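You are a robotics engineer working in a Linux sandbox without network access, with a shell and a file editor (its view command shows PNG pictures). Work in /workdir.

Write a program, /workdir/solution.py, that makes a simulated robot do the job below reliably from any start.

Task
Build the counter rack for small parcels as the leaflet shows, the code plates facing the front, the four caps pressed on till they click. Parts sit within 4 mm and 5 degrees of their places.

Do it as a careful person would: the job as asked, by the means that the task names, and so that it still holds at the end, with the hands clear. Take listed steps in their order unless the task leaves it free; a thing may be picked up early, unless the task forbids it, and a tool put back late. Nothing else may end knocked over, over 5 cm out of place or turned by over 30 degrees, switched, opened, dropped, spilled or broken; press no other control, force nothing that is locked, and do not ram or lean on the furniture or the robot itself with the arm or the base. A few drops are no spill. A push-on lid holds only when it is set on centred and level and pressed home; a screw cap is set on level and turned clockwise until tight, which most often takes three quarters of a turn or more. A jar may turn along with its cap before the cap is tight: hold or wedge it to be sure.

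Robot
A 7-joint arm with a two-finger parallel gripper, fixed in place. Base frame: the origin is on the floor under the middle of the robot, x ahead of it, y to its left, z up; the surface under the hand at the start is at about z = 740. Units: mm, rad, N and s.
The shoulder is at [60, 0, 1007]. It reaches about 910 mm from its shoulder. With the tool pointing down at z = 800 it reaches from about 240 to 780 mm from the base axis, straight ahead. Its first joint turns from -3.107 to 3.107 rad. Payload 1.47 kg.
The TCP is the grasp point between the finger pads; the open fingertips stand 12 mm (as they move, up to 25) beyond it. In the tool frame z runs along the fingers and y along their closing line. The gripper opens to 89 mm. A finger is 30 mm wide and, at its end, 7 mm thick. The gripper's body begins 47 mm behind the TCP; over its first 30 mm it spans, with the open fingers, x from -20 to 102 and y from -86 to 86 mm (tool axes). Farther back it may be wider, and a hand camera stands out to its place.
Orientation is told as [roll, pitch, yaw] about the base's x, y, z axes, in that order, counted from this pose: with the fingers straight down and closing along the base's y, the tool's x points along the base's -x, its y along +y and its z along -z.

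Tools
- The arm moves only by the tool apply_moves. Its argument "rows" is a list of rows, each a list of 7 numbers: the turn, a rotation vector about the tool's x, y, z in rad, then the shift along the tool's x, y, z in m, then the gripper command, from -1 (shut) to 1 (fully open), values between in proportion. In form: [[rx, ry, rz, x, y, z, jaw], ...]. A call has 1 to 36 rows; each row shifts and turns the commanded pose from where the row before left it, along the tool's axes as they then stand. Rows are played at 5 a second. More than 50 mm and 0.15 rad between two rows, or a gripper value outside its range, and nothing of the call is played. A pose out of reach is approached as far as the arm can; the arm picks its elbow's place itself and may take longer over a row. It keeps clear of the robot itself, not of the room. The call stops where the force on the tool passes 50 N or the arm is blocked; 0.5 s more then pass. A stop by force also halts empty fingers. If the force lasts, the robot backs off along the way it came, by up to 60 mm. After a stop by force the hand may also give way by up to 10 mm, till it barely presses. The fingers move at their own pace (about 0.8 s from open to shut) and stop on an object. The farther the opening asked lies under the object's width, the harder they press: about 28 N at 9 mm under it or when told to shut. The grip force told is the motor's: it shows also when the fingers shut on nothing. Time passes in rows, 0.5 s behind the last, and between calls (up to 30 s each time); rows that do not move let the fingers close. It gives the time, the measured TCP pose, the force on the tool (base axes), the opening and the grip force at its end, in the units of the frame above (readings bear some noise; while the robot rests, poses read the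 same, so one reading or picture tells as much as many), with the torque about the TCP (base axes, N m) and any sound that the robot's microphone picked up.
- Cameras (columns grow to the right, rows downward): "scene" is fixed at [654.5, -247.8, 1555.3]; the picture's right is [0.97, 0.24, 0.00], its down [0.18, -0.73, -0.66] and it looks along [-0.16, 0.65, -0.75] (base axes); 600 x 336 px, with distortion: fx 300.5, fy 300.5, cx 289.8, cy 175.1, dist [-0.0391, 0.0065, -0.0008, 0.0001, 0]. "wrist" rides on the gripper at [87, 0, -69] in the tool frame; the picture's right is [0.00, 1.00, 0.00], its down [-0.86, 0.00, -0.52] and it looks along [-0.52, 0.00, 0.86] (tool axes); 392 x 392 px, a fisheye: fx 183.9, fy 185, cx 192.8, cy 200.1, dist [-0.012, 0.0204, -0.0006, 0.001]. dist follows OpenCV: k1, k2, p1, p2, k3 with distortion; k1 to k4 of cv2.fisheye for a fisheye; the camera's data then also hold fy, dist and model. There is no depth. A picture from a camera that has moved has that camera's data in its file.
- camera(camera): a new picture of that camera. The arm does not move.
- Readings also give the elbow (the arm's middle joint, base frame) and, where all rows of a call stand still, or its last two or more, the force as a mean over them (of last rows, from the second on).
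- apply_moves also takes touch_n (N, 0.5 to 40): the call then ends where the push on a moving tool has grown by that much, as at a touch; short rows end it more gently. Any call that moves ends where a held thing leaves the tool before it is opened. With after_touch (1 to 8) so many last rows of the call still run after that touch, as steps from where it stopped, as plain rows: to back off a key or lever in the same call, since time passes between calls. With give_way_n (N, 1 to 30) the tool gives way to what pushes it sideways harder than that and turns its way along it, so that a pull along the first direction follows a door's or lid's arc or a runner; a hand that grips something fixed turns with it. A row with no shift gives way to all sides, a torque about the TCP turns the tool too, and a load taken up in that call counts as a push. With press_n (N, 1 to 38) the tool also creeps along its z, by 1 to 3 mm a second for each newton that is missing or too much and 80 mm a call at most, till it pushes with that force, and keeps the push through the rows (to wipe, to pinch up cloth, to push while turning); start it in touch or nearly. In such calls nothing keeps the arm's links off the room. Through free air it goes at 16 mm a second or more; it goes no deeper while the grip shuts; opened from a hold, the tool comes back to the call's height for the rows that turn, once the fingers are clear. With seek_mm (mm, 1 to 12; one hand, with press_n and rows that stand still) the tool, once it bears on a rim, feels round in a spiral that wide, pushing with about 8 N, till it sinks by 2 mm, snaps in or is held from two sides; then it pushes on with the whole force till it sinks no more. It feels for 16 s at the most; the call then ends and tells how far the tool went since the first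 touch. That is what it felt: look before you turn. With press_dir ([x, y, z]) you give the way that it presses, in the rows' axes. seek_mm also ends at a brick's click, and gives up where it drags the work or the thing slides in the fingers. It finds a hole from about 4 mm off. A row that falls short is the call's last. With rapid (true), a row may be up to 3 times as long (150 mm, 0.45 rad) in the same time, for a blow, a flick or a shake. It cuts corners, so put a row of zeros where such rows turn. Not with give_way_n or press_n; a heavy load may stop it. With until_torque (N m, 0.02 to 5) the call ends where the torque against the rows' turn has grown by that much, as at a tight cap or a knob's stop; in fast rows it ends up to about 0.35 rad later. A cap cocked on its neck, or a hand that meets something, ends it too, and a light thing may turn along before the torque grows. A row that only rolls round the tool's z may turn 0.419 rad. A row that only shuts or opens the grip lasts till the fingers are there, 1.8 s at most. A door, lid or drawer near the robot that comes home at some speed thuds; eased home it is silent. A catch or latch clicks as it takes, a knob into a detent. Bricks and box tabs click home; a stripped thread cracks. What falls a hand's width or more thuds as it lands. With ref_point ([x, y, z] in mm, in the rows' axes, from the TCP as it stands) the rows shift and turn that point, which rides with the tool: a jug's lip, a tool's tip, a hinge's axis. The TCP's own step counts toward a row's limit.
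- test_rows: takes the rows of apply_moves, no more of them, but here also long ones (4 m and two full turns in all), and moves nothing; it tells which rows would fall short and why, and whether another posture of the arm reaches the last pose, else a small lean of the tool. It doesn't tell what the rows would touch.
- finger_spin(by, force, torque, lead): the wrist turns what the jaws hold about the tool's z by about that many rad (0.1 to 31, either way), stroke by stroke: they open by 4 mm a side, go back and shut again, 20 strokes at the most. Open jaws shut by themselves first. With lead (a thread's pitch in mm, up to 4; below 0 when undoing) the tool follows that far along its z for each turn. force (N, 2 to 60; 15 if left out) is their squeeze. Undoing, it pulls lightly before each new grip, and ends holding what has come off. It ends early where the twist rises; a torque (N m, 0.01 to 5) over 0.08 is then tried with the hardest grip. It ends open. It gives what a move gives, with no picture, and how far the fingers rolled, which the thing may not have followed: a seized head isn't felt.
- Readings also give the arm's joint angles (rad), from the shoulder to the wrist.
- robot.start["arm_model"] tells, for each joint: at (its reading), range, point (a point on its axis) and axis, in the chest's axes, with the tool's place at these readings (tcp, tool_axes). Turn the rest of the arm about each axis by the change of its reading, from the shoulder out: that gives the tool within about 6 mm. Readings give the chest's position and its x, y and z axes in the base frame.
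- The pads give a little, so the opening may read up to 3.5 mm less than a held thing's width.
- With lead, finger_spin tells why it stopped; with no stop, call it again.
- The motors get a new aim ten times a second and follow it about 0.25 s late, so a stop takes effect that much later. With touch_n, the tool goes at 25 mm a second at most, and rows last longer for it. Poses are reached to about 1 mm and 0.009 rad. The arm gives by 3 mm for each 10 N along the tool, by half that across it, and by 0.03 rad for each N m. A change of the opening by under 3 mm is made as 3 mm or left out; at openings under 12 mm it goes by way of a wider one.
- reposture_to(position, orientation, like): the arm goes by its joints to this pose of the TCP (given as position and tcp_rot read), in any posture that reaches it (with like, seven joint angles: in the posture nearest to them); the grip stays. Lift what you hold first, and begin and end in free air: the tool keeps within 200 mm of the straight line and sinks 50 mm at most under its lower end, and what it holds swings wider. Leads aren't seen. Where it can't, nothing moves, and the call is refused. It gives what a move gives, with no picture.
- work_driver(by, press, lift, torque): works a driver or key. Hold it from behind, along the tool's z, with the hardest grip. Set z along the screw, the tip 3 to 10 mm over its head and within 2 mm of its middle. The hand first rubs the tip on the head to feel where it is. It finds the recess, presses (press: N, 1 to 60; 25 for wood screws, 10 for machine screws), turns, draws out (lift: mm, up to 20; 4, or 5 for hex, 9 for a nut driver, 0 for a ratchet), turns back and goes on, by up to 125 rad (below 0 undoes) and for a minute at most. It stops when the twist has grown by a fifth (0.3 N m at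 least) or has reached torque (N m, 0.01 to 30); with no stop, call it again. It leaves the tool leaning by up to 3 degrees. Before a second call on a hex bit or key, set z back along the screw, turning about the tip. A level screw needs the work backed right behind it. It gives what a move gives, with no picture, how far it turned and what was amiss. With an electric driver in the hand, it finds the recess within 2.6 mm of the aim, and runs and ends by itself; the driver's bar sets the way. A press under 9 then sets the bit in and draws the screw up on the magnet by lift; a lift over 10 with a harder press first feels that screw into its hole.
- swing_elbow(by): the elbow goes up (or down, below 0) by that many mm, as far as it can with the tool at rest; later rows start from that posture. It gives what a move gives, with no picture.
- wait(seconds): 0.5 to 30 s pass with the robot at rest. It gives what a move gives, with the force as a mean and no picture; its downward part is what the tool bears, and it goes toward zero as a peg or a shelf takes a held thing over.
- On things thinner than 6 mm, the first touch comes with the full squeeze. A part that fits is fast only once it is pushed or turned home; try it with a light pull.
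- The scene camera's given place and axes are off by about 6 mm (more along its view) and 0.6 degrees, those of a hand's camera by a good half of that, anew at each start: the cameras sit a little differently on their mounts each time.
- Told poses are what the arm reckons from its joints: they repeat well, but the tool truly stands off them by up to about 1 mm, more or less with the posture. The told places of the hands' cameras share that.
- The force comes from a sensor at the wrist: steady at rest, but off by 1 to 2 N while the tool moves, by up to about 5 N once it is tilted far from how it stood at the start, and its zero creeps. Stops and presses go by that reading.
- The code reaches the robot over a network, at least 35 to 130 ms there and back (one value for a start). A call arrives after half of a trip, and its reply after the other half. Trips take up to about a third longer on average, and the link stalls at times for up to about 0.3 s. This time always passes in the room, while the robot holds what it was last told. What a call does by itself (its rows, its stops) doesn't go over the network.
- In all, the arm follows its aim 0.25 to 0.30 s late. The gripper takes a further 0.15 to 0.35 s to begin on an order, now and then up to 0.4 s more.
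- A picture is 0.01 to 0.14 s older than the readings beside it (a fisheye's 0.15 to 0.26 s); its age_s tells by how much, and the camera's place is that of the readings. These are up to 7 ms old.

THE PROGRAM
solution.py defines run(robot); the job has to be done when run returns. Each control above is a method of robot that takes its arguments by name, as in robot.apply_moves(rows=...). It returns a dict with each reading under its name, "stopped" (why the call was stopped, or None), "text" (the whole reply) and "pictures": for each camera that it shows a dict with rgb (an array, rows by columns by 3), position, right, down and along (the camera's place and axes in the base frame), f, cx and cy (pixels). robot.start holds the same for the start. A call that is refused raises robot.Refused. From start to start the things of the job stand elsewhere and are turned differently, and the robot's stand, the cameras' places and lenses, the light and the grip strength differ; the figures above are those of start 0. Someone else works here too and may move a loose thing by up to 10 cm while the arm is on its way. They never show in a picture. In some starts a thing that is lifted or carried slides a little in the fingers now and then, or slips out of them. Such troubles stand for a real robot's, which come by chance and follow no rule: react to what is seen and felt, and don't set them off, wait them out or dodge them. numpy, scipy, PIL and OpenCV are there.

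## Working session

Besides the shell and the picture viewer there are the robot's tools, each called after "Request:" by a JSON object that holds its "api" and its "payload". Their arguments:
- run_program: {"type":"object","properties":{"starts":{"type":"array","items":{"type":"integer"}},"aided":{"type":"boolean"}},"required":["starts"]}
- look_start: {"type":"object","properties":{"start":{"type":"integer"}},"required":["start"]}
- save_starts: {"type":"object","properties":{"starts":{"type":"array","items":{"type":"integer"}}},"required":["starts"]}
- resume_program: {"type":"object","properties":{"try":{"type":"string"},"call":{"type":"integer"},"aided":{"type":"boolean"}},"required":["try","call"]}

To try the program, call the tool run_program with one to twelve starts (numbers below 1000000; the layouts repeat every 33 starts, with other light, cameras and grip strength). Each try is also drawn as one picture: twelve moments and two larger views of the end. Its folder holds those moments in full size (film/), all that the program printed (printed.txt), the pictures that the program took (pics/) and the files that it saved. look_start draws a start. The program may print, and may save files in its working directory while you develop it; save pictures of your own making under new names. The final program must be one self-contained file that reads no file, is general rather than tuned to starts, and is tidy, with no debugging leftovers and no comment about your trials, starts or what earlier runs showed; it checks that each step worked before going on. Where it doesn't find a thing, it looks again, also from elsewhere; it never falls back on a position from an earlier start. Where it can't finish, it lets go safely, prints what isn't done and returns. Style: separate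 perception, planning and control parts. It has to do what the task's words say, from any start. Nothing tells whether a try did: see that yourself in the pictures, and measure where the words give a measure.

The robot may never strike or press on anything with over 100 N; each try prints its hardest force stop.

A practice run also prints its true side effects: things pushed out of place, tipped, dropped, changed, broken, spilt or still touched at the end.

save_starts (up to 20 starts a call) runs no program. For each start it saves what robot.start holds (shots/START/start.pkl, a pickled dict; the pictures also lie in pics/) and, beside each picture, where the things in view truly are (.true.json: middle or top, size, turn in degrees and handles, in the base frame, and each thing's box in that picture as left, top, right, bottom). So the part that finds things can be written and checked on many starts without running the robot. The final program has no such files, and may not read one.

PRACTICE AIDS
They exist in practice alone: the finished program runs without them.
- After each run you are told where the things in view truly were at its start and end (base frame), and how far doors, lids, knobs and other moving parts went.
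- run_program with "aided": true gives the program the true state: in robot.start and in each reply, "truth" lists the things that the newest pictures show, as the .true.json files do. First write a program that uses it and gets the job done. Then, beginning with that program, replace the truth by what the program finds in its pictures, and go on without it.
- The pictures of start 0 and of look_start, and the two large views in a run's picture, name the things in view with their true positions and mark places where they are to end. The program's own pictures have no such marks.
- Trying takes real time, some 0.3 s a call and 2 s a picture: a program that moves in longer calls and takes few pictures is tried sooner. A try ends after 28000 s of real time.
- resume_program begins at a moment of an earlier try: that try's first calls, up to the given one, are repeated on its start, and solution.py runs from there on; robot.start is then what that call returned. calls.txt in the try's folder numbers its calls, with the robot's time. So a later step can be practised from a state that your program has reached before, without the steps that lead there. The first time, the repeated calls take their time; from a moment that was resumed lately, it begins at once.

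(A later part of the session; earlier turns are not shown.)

Request:
{"api": "run_program", "payload": {"starts": [223,256,235,236,237,238,239,240,241,242]}}

```text
start 223: the program ran to its end; ended at 823 s after 425 calls; force stops 0; side effects: none; picture: runs/053_start223/film.png
truly, at the start (base frame, mm): rack base middle [712.0, 27.0, 762.0], turned 88.0 degrees; rack post middle [748.0, 263.0, 833.0], turned -90.0 degrees; rack post middle [748.0, 211.0, 833.0], turned -90.0 degrees; rack post middle [692.0, 263.0, 833.0], turned -90.0 degrees; rack post middle [692.0, 211.0, 833.0], turned -90.0 degrees; front beam middle [434.0, 55.0, 753.0], turned -88.0 degrees; rear beam middle [528.0, -12.0, 753.0], turned -110.0 degrees; shelf panel middle [492.0, 362.0, 759.0], turned -67.0 degrees; wire back middle [802.0, 353.0, 766.0], turned -180.0 degrees; shelf divider middle [690.0, -198.0, 768.0], turned -90.0 degrees; shelf divider middle [690.0, -238.0, 768.0], turned -90.0 degrees; shelf divider middle [690.0, -278.0, 768.0], turned -90.0 degrees; shelf divider middle [690.0, -318.0, 768.0], turned -90.0 degrees; shelf divider middle [690.0, -358.0, 768.0], turned -90.0 degrees; code plate middle [575.0, -226.0, 763.0], turned -90.0 degrees; code plate middle [575.0, -330.0, 763.0], turned -90.0 degrees
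truly, at the end (base frame, mm): rack base middle [659.0, 26.0, 762.0], turned 88.0 degrees; rack post middle [602.0, 153.0, 843.0], turned -92.0 degrees; rack post middle [726.0, 148.0, 843.0], turned -92.0 degrees; rack post middle [592.0, -97.0, 843.0], turned -92.0 degrees; rack post middle [716.0, -102.0, 843.0], turned -93.0 degrees; front beam middle [723.0, 23.0, 853.0], turned 88.0 degrees; rear beam middle [597.0, 28.0, 853.0], turned -92.0 degrees; shelf panel middle [659.0, 26.0, 865.0], turned -92.0 degrees; wire back middle [597.0, 28.0, 892.0], turned -92.0 degrees; shelf divider middle [656.0, -30.0, 779.0], turned -92.0 degrees; shelf divider middle [658.0, 26.0, 779.0], turned -93.0 degrees; shelf divider middle [660.0, 82.0, 779.0], turned -92.0 degrees; shelf divider middle [658.0, -12.0, 887.0], turned -92.0 degrees; shelf divider middle [661.0, 64.0, 887.0], turned -92.0 degrees; code plate middle [731.0, 23.0, 861.0], turned 88.0 degrees; post cap middle [715.0, -102.0, 928.0], turned -92.0 degrees
seated 19 calls 426 cpu 132 troubles ['slid shelf panel 8*1']

start 256: the program ran to its end; ended at 833 s after 413 calls; force stops 0; side effects: none; picture: runs/053_start256/film.png
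truly, at the start (base frame, mm): rack base middle [712.0, 26.0, 762.0], turned 88.0 degrees; rack post middle [748.0, 263.0, 833.0], turned -90.0 degrees; rack post middle [748.0, 211.0, 833.0], turned -90.0 degrees; rack post middle [692.0, 263.0, 833.0], turned -90.0 degrees; rack post middle [692.0, 211.0, 833.0], turned -90.0 degrees; front beam middle [434.0, 55.0, 753.0], turned -88.0 degrees; rear beam middle [528.0, -12.0, 753.0], turned -110.0 degrees; shelf panel middle [493.0, 362.0, 759.0], turned -67.0 degrees; wire back middle [802.0, 353.0, 766.0], turned -180.0 degrees; shelf divider middle [690.0, -198.0, 768.0], turned -90.0 degrees; shelf divider middle [690.0, -238.0, 768.0], turned -90.0 degrees; shelf divider middle [690.0, -278.0, 768.0], turned -90.0 degrees; shelf divider middle [690.0, -318.0, 768.0], turned -90.0 degrees; shelf divider middle [690.0, -358.0, 768.0], turned -90.0 degrees; code plate middle [575.0, -226.0, 763.0], turned -90.0 degrees; code plate middle [575.0, -330.0, 763.0], turned -90.0 degrees
truly, at the end (base frame, mm): rack base middle [655.0, -6.0, 762.0], turned 89.0 degrees; rack post middle [597.0, 120.0, 844.0], turned -91.0 degrees; rack post middle [720.0, 117.0, 843.0], turned -91.0 degrees; rack post middle [591.0, -130.0, 844.0], turned -92.0 degrees; rack post middle [714.0, -133.0, 843.0], turned -91.0 degrees; front beam middle [719.0, -8.0, 853.0], turned 89.0 degrees; rear beam middle [594.0, -5.0, 853.0], turned -91.0 degrees; shelf panel middle [656.0, -6.0, 865.0], turned -91.0 degrees; wire back middle [594.0, -5.0, 892.0], turned -91.0 degrees; shelf divider middle [654.0, -62.0, 779.0], turned -91.0 degrees; shelf divider middle [654.0, -6.0, 779.0], turned -91.0 degrees; shelf divider middle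 [656.0, 50.0, 779.0], turned -91.0 degrees; shelf divider middle [655.0, -44.0, 887.0], turned -91.0 degrees; shelf divider middle [656.0, 32.0, 887.0], turned -91.0 degrees; code plate middle [727.0, -7.0, 861.0], turned 89.0 degrees; post cap middle [714.0, -133.0, 928.0], turned -91.0 degrees
seated 19 calls 414 cpu 160 troubles ['rear beam did not come between the*1']

start 235: the program ran to its end; ended at 746 s after 380 calls; force stops 0; side effects: none; picture: runs/053_start235/film.png
truly, at the start (base frame, mm): rack base middle [438.0, 385.0, 762.0], turned -43.0 degrees; rack post middle [308.0, 609.0, 833.0], turned -45.0 degrees; rack post middle [344.0, 572.0, 833.0], turned -45.0 degrees; rack post middle [268.0, 569.0, 833.0], turned -45.0 degrees; rack post middle [305.0, 532.0, 833.0], turned -45.0 degrees; front beam middle [235.0, 259.0, 753.0], turned -54.0 degrees; rear beam middle [329.0, 297.0, 753.0], turned -55.0 degrees; shelf panel middle [143.0, 489.0, 764.0], turned 45.0 degrees; wire back middle [83.0, 615.0, 766.0], turned 60.0 degrees; shelf divider middle [593.0, 242.0, 768.0], turned -45.0 degrees; shelf divider middle [621.0, 214.0, 768.0], turned -45.0 degrees; shelf divider middle [649.0, 185.0, 768.0], turned -45.0 degrees; shelf divider middle [677.0, 157.0, 768.0], turned -45.0 degrees; shelf divider middle [706.0, 129.0, 768.0], turned -45.0 degrees; code plate middle [531.0, 141.0, 763.0], turned -45.0 degrees; code plate middle [605.0, 67.0, 763.0], turned -45.0 degrees
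truly, at the end (base frame, mm): rack base middle [438.0, 385.0, 762.0], turned -43.0 degrees; rack post middle [571.0, 345.0, 843.0], turned -43.0 degrees; rack post middle [389.0, 516.0, 843.0], turned -43.0 degrees; rack post middle [487.0, 254.0, 843.0], turned -43.0 degrees; rack post middle [304.0, 425.0, 843.0], turned -43.0 degrees; front beam middle [394.0, 338.0, 853.0], turned -43.0 degrees; rear beam middle [480.0, 430.0, 853.0], turned 137.0 degrees; shelf panel middle [438.0, 385.0, 865.0], turned -43.0 degrees; wire back middle [480.0, 430.0, 892.0], turned 137.0 degrees; shelf divider middle [397.0, 424.0, 779.0], turned -43.0 degrees; shelf divider middle [438.0, 385.0, 779.0], turned -43.0 degrees; shelf divider middle [410.0, 411.0, 887.0], turned -43.0 degrees; shelf divider middle [466.0, 359.0, 887.0], turned -44.0 degrees; code plate middle [388.0, 331.0, 774.0], turned -43.0 degrees; code plate middle [387.0, 331.0, 861.0], turned -43.0 degrees; post cap middle [389.0, 516.0, 928.0], turned -42.0 degrees
seated 19 calls 381 cpu 137 troubles ['posture*1']

start 236: the program ran to its end; ended at 731 s after 383 calls; force stops 0; side effects: none; picture: runs/053_start236/film.png
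truly, at the start (base frame, mm): rack base middle [489.0, 418.0, 762.0], turned -46.0 degrees; rack post middle [343.0, 644.0, 833.0], turned -45.0 degrees; rack post middle [380.0, 607.0, 833.0], turned -45.0 degrees; rack post middle [303.0, 605.0, 833.0], turned -45.0 degrees; rack post middle [340.0, 568.0, 833.0], turned -45.0 degrees; front beam middle [353.0, 248.0, 753.0], turned -39.0 degrees; rear beam middle [416.0, 304.0, 753.0], turned 132.0 degrees; shelf panel middle [199.0, 508.0, 764.0], turned -131.0 degrees; wire back middle [66.0, 649.0, 766.0], turned -130.0 degrees; shelf divider middle [628.0, 277.0, 768.0], turned -45.0 degrees; shelf divider middle [656.0, 249.0, 768.0], turned -45.0 degrees; shelf divider middle [684.0, 221.0, 768.0], turned -45.0 degrees; shelf divider middle [713.0, 192.0, 768.0], turned -45.0 degrees; shelf divider middle [741.0, 164.0, 768.0], turned -45.0 degrees; code plate middle [566.0, 176.0, 763.0], turned -45.0 degrees; code plate middle [640.0, 103.0, 763.0], turned -45.0 degrees
truly, at the end (base frame, mm): rack base middle [489.0, 418.0, 762.0], turned -46.0 degrees; rack post middle [620.0, 371.0, 843.0], turned -46.0 degrees; rack post middle [446.0, 550.0, 843.0], turned -46.0 degrees; rack post middle [532.0, 285.0, 843.0], turned -46.0 degrees; rack post middle [357.0, 464.0, 843.0], turned -45.0 degrees; front beam middle [443.0, 373.0, 853.0], turned -46.0 degrees; rear beam middle [533.0, 461.0, 853.0], turned 134.0 degrees; shelf panel middle [489.0, 418.0, 865.0], turned 134.0 degrees; wire back middle [533.0, 461.0, 892.0], turned -46.0 degrees; shelf divider middle [450.0, 457.0, 779.0], turned -46.0 degrees; shelf divider middle [489.0, 417.0, 779.0], turned -46.0 degrees; shelf divider middle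 [528.0, 377.0, 779.0], turned -46.0 degrees; shelf divider middle [463.0, 445.0, 887.0], turned -46.0 degrees; shelf divider middle [516.0, 391.0, 887.0], turned -46.0 degrees; code plate middle [437.0, 366.0, 774.0], turned -46.0 degrees; code plate middle [436.0, 366.0, 861.0], turned -46.0 degrees
seated 19 calls 384 cpu 122 troubles ['slid wire back 6*1']

start 237: the program ran to its end; ended at 737 s after 383 calls; force stops 0; side effects: none; picture: runs/053_start237/film.png
truly, at the start (base frame, mm): rack base middle [458.0, 442.0, 762.0], turned 125.0 degrees; rack post middle [308.0, 680.0, 833.0], turned -45.0 degrees; rack post middle [344.0, 643.0, 833.0], turned -45.0 degrees; rack post middle [268.0, 640.0, 833.0], turned -45.0 degrees; rack post middle [305.0, 603.0, 833.0], turned -45.0 degrees; front beam middle [257.0, 299.0, 753.0], turned -38.0 degrees; rear beam middle [284.0, 369.0, 753.0], turned 134.0 degrees; shelf panel middle [119.0, 559.0, 764.0], turned -136.0 degrees; wire back middle [79.0, 688.0, 766.0], turned 46.0 degrees; shelf divider middle [593.0, 313.0, 768.0], turned -45.0 degrees; shelf divider middle [621.0, 284.0, 768.0], turned -45.0 degrees; shelf divider middle [649.0, 256.0, 768.0], turned -45.0 degrees; shelf divider middle [677.0, 228.0, 768.0], turned -45.0 degrees; shelf divider middle [706.0, 199.0, 768.0], turned -45.0 degrees; code plate middle [531.0, 211.0, 763.0], turned -45.0 degrees; code plate middle [605.0, 138.0, 763.0], turned -45.0 degrees
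truly, at the end (base frame, mm): rack base middle [458.0, 442.0, 762.0], turned 125.0 degrees; rack post middle [335.0, 509.0, 843.0], turned -55.0 degrees; rack post middle [479.0, 304.0, 843.0], turned -55.0 degrees; rack post middle [436.0, 580.0, 843.0], turned -55.0 degrees; rack post middle [580.0, 376.0, 843.0], turned -55.0 degrees; front beam middle [509.0, 479.0, 853.0], turned 125.0 degrees; rear beam middle [407.0, 407.0, 853.0], turned -55.0 degrees; shelf panel middle [457.0, 443.0, 865.0], turned 126.0 degrees; wire back middle [407.0, 407.0, 892.0], turned 125.0 degrees; shelf divider middle [479.0, 412.0, 887.0], turned -54.0 degrees; shelf divider middle [435.0, 474.0, 887.0], turned -54.0 degrees; code plate middle [517.0, 485.0, 861.0], turned 126.0 degrees; post cap middle [580.0, 376.0, 928.0], turned 125.0 degrees; post cap middle [479.0, 304.0, 928.0], turned -55.0 degrees; post cap middle [335.0, 509.0, 928.0], turned -55.0 degrees; post cap middle [436.0, 580.0, 928.0], turned -55.0 degrees
seated 19 calls 384 cpu 120 troubles []

start 238: the program ran to its end; ended at 810 s after 398 calls; force stops 0; side effects: none; picture: runs/053_start238/film.png
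truly, at the start (base frame, mm): rack base middle [405.0, 505.0, 762.0], turned -36.0 degrees; rack post middle [272.0, 715.0, 833.0], turned -45.0 degrees; rack post middle [309.0, 678.0, 833.0], turned -45.0 degrees; rack post middle [233.0, 675.0, 833.0], turned -45.0 degrees; rack post middle [269.0, 639.0, 833.0], turned -45.0 degrees; front beam middle [266.0, 336.0, 753.0], turned -38.0 degrees; rear beam middle [325.0, 376.0, 753.0], turned 137.0 degrees; shelf panel middle [107.0, 595.0, 764.0], turned 45.0 degrees; wire back middle [130.0, 800.0, 766.0], turned 41.0 degrees; shelf divider middle [557.0, 348.0, 768.0], turned -45.0 degrees; shelf divider middle [585.0, 320.0, 768.0], turned -45.0 degrees; shelf divider middle [614.0, 291.0, 768.0], turned -45.0 degrees; shelf divider middle [642.0, 263.0, 768.0], turned -45.0 degrees; shelf divider middle [670.0, 235.0, 768.0], turned -45.0 degrees; code plate middle [496.0, 247.0, 763.0], turned -45.0 degrees; code plate middle [569.0, 173.0, 763.0], turned -45.0 degrees
truly, at the end (base frame, mm): rack base middle [398.0, 491.0, 762.0], turned -36.0 degrees; rack post middle [536.0, 467.0, 843.0], turned -36.0 degrees; rack post middle [463.0, 367.0, 843.0], turned -36.0 degrees; rack post middle [334.0, 614.0, 843.0], turned -36.0 degrees; rack post middle [261.0, 514.0, 843.0], turned -36.0 degrees; front beam middle [361.0, 439.0, 853.0], turned -36.0 degrees; rear beam middle [435.0, 540.0, 853.0], turned 144.0 degrees; shelf panel middle [399.0, 490.0, 865.0], turned -36.0 degrees; wire back middle [435.0, 541.0, 892.0], turned 144.0 degrees; shelf divider middle [368.0, 513.0, 887.0], turned -36.0 degrees; shelf divider middle [430.0, 468.0, 887.0], turned -36.0 degrees; code plate middle [354.0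, 431.0, 774.0], turned -36.0 degrees; code plate middle [356.0, 433.0, 861.0], turned -36.0 degrees; post cap middle [536.0, 466.0, 928.0], turned -37.0 degrees; post cap middle [261.0, 515.0, 928.0], turned -36.0 degrees; post cap middle [463.0, 367.0, 928.0], turned -36.0 degrees
seated 19 calls 399 cpu 154 troubles []

start 239: the program ran to its end; ended at 861 s after 418 calls; force stops 0; side effects: none; picture: runs/053_start239/film.png
truly, at the start (base frame, mm): rack base middle [549.0, 387.0, 762.0], turned -43.0 degrees; rack post middle [378.0, 609.0, 833.0], turned -45.0 degrees; rack post middle [415.0, 572.0, 833.0], turned -45.0 degrees; rack post middle [339.0, 569.0, 833.0], turned -45.0 degrees; rack post middle [375.0, 532.0, 833.0], turned -45.0 degrees; front beam middle [350.0, 221.0, 753.0], turned -35.0 degrees; rear beam middle [362.0, 338.0, 753.0], turned 142.0 degrees; shelf panel middle [214.0, 489.0, 764.0], turned 45.0 degrees; wire back middle [210.0, 641.0, 766.0], turned 34.0 degrees; shelf divider middle [663.0, 242.0, 768.0], turned -45.0 degrees; shelf divider middle [692.0, 214.0, 768.0], turned -45.0 degrees; shelf divider middle [720.0, 185.0, 768.0], turned -45.0 degrees; shelf divider middle [748.0, 157.0, 768.0], turned -45.0 degrees; shelf divider middle [776.0, 129.0, 768.0], turned -45.0 degrees; code plate middle [602.0, 141.0, 763.0], turned -45.0 degrees; code plate middle [675.0, 67.0, 763.0], turned -45.0 degrees
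truly, at the end (base frame, mm): rack base middle [527.0, 368.0, 762.0], turned -43.0 degrees; rack post middle [661.0, 328.0, 843.0], turned -43.0 degrees; rack post middle [577.0, 237.0, 843.0], turned -43.0 degrees; rack post middle [478.0, 498.0, 843.0], turned -42.0 degrees; rack post middle [394.0, 407.0, 843.0], turned -43.0 degrees; front beam middle [484.0, 321.0, 853.0], turned -43.0 degrees; rear beam middle [569.0, 413.0, 853.0], turned 137.0 degrees; shelf panel middle [528.0, 368.0, 865.0], turned -43.0 degrees; wire back middle [570.0, 414.0, 892.0], turned -43.0 degrees; shelf divider middle [500.0, 394.0, 887.0], turned -43.0 degrees; shelf divider middle [556.0, 343.0, 887.0], turned -42.0 degrees; code plate middle [477.0, 313.0, 774.0], turned -43.0 degrees; code plate middle [478.0, 313.0, 861.0], turned -43.0 degrees; post cap middle [394.0, 407.0, 928.0], turned -42.0 degrees; post cap middle [478.0, 498.0, 928.0], turned -42.0 degrees; post cap middle [577.0, 237.0, 928.0], turned -43.0 degrees
seated 19 calls 419 cpu 160 troubles ['front beam is not where it was see*1']

start 240: the program ran to its end; ended at 777 s after 387 calls; force stops 0; side effects: none; picture: runs/053_start240/film.png
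truly, at the start (base frame, mm): rack base middle [501.0, 376.0, 762.0], turned -45.0 degrees; rack post middle [378.0, 609.0, 833.0], turned -45.0 degrees; rack post middle [415.0, 572.0, 833.0], turned -45.0 degrees; rack post middle [339.0, 569.0, 833.0], turned -45.0 degrees; rack post middle [375.0, 532.0, 833.0], turned -45.0 degrees; front beam middle [358.0, 199.0, 753.0], turned -62.0 degrees; rear beam middle [405.0, 280.0, 753.0], turned 135.0 degrees; shelf panel middle [214.0, 489.0, 764.0], turned 45.0 degrees; wire back middle [156.0, 605.0, 766.0], turned -131.0 degrees; shelf divider middle [663.0, 242.0, 768.0], turned -45.0 degrees; shelf divider middle [692.0, 214.0, 768.0], turned -45.0 degrees; shelf divider middle [720.0, 185.0, 768.0], turned -45.0 degrees; shelf divider middle [748.0, 157.0, 768.0], turned -45.0 degrees; shelf divider middle [776.0, 129.0, 768.0], turned -45.0 degrees; code plate middle [602.0, 141.0, 763.0], turned -45.0 degrees; code plate middle [675.0, 67.0, 763.0], turned -45.0 degrees
truly, at the end (base frame, mm): rack base middle [501.0, 376.0, 762.0], turned -45.0 degrees; rack post middle [633.0, 332.0, 843.0], turned -45.0 degrees; rack post middle [545.0, 244.0, 843.0], turned -45.0 degrees; rack post middle [456.0, 509.0, 843.0], turned -45.0 degrees; rack post middle [368.0, 421.0, 843.0], turned -45.0 degrees; front beam middle [456.0, 331.0, 853.0], turned -45.0 degrees; rear beam middle [544.0, 420.0, 853.0], turned 135.0 degrees; shelf panel middle [500.0, 376.0, 865.0], turned -45.0 degrees; wire back middle [544.0, 420.0, 892.0], turned -45.0 degrees; shelf divider middle [461.0, 416.0, 779.0], turned -45.0 degrees; shelf divider middle [501.0, 376.0, 779.0], turned -45.0 degrees; shelf divider middle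 [540.0, 337.0, 779.0], turned -45.0 degrees; shelf divider middle [474.0, 404.0, 887.0], turned -45.0 degrees; shelf divider middle [527.0, 350.0, 887.0], turned -45.0 degrees; code plate middle [449.0, 324.0, 774.0], turned -45.0 degrees; code plate middle [449.0, 324.0, 861.0], turned -45.0 degrees
seated 19 calls 388 cpu 129 troubles ['slid post 36*1']

start 241: the program ran to its end; ended at 723 s after 374 calls; force stops 0; side effects: none; picture: runs/053_start241/film.png
truly, at the start (base frame, mm): rack base middle [410.0, 427.0, 762.0], turned -33.0 degrees; rack post middle [272.0, 644.0, 833.0], turned -45.0 degrees; rack post middle [309.0, 607.0, 833.0], turned -45.0 degrees; rack post middle [233.0, 605.0, 833.0], turned -45.0 degrees; rack post middle [269.0, 568.0, 833.0], turned -45.0 degrees; front beam middle [238.0, 284.0, 753.0], turned -38.0 degrees; rear beam middle [310.0, 320.0, 753.0], turned 139.0 degrees; shelf panel middle [107.0, 525.0, 764.0], turned 45.0 degrees; wire back middle [44.0, 649.0, 766.0], turned 32.0 degrees; shelf divider middle [557.0, 277.0, 768.0], turned -45.0 degrees; shelf divider middle [585.0, 249.0, 768.0], turned -45.0 degrees; shelf divider middle [614.0, 221.0, 768.0], turned -45.0 degrees; shelf divider middle [642.0, 192.0, 768.0], turned -45.0 degrees; shelf divider middle [670.0, 164.0, 768.0], turned -45.0 degrees; code plate middle [496.0, 176.0, 763.0], turned -45.0 degrees; code plate middle [569.0, 103.0, 763.0], turned -45.0 degrees
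truly, at the end (base frame, mm): rack base middle [410.0, 427.0, 762.0], turned -33.0 degrees; rack post middle [548.0, 410.0, 843.0], turned -33.0 degrees; rack post middle [480.0, 306.0, 843.0], turned -33.0 degrees; rack post middle [339.0, 548.0, 843.0], turned -33.0 degrees; rack post middle [271.0, 444.0, 843.0], turned -33.0 degrees; front beam middle [374.0, 374.0, 853.0], turned -33.0 degrees; rear beam middle [444.0, 479.0, 853.0], turned 147.0 degrees; shelf panel middle [410.0, 427.0, 865.0], turned -34.0 degrees; wire back middle [444.0, 479.0, 892.0], turned -33.0 degrees; shelf divider middle [363.0, 458.0, 779.0], turned -33.0 degrees; shelf divider middle [410.0, 427.0, 779.0], turned -33.0 degrees; shelf divider middle [379.0, 448.0, 887.0], turned -34.0 degrees; shelf divider middle [442.0, 406.0, 887.0], turned -34.0 degrees; code plate middle [369.0, 366.0, 774.0], turned -33.0 degrees; code plate middle [370.0, 367.0, 861.0], turned -33.0 degrees; post cap middle [271.0, 444.0, 928.0], turned -33.0 degrees
seated 19 calls 375 cpu 134 troubles ['slid green code plate 5*1', 'slid purple code plate 6*1']

start 242: the program ran to its end; ended at 746 s after 392 calls; force stops 0; side effects: none; picture: runs/053_start242/film.png
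truly, at the start (base frame, mm): rack base middle [488.0, 432.0, 762.0], turned -50.0 degrees; rack post middle [343.0, 644.0, 833.0], turned -45.0 degrees; rack post middle [380.0, 607.0, 833.0], turned -45.0 degrees; rack post middle [303.0, 605.0, 833.0], turned -45.0 degrees; rack post middle [340.0, 568.0, 833.0], turned -45.0 degrees; front beam middle [298.0, 261.0, 753.0], turned -51.0 degrees; rear beam middle [395.0, 296.0, 753.0], turned 130.0 degrees; shelf panel middle [121.0, 471.0, 763.0], turned 144.0 degrees; wire back middle [272.0, 756.0, 766.0], turned 58.0 degrees; shelf divider middle [628.0, 277.0, 768.0], turned -45.0 degrees; shelf divider middle [656.0, 249.0, 768.0], turned -45.0 degrees; shelf divider middle [684.0, 221.0, 768.0], turned -45.0 degrees; shelf divider middle [713.0, 192.0, 768.0], turned -45.0 degrees; shelf divider middle [741.0, 164.0, 768.0], turned -45.0 degrees; code plate middle [566.0, 176.0, 763.0], turned -45.0 degrees; code plate middle [640.0, 103.0, 763.0], turned -45.0 degrees
truly, at the end (base frame, mm): rack base middle [479.0, 421.0, 762.0], turned -50.0 degrees; rack post middle [606.0, 366.0, 843.0], turned -50.0 degrees; rack post middle [511.0, 286.0, 843.0], turned -50.0 degrees; rack post middle [350.0, 477.0, 843.0], turned -50.0 degrees; front beam middle [429.0, 380.0, 853.0], turned -50.0 degrees; rear beam middle [525.0, 461.0, 853.0], turned 130.0 degrees; shelf panel middle [478.0, 422.0, 865.0], turned 130.0 degrees; wire back middle [526.0, 462.0, 892.0], turned 130.0 degrees; shelf divider middle [515.0, 378.0, 779.0], turned -50.0 degrees; shelf divider middle [454.0, 451.0, 887.0], turned -50.0 degrees; shelf divider middle [504.0, 394.0, 887.0], turned -50.0 degrees; code plate middle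 [422.0, 373.0, 774.0], turned -50.0 degrees; code plate middle [423.0, 373.0, 861.0], turned -50.0 degrees; post cap middle [350.0, 477.0, 928.0], turned -139.0 degrees; post cap middle [445.0, 557.0, 928.0], turned -50.0 degrees; post cap middle [511.0, 286.0, 928.0], turned -50.0 degrees
seated 19 calls 393 cpu 122 troubles []
```

```bash
cd /workdir && ls && cat dev/mk.sh && dev/mk.sh && python dev/lint.py; wc solution.py; diff -r src dev/src_053 && echo same; grep -n "open(\|pickle\|imwrite\|truth" solution.py
```

```text
dev
pics
runs
shots
solution.py
src
src_v1
start0
#!/bin/bash
# usage: mk.sh [extra dev files]
cd /workdir; cat src/*.py "$@" > solution.py
UNUSED G run
attrs never read set()
unknown attrs {'swing_elbow', 'permutation', 'start', 'reposture_to', 'default_rng', 'uniform', 'apply_moves', 'choice', 'Refused'}
unused local candidates score
unused local candidates score
long []
  2559  16035 134203 solution.py
same
```

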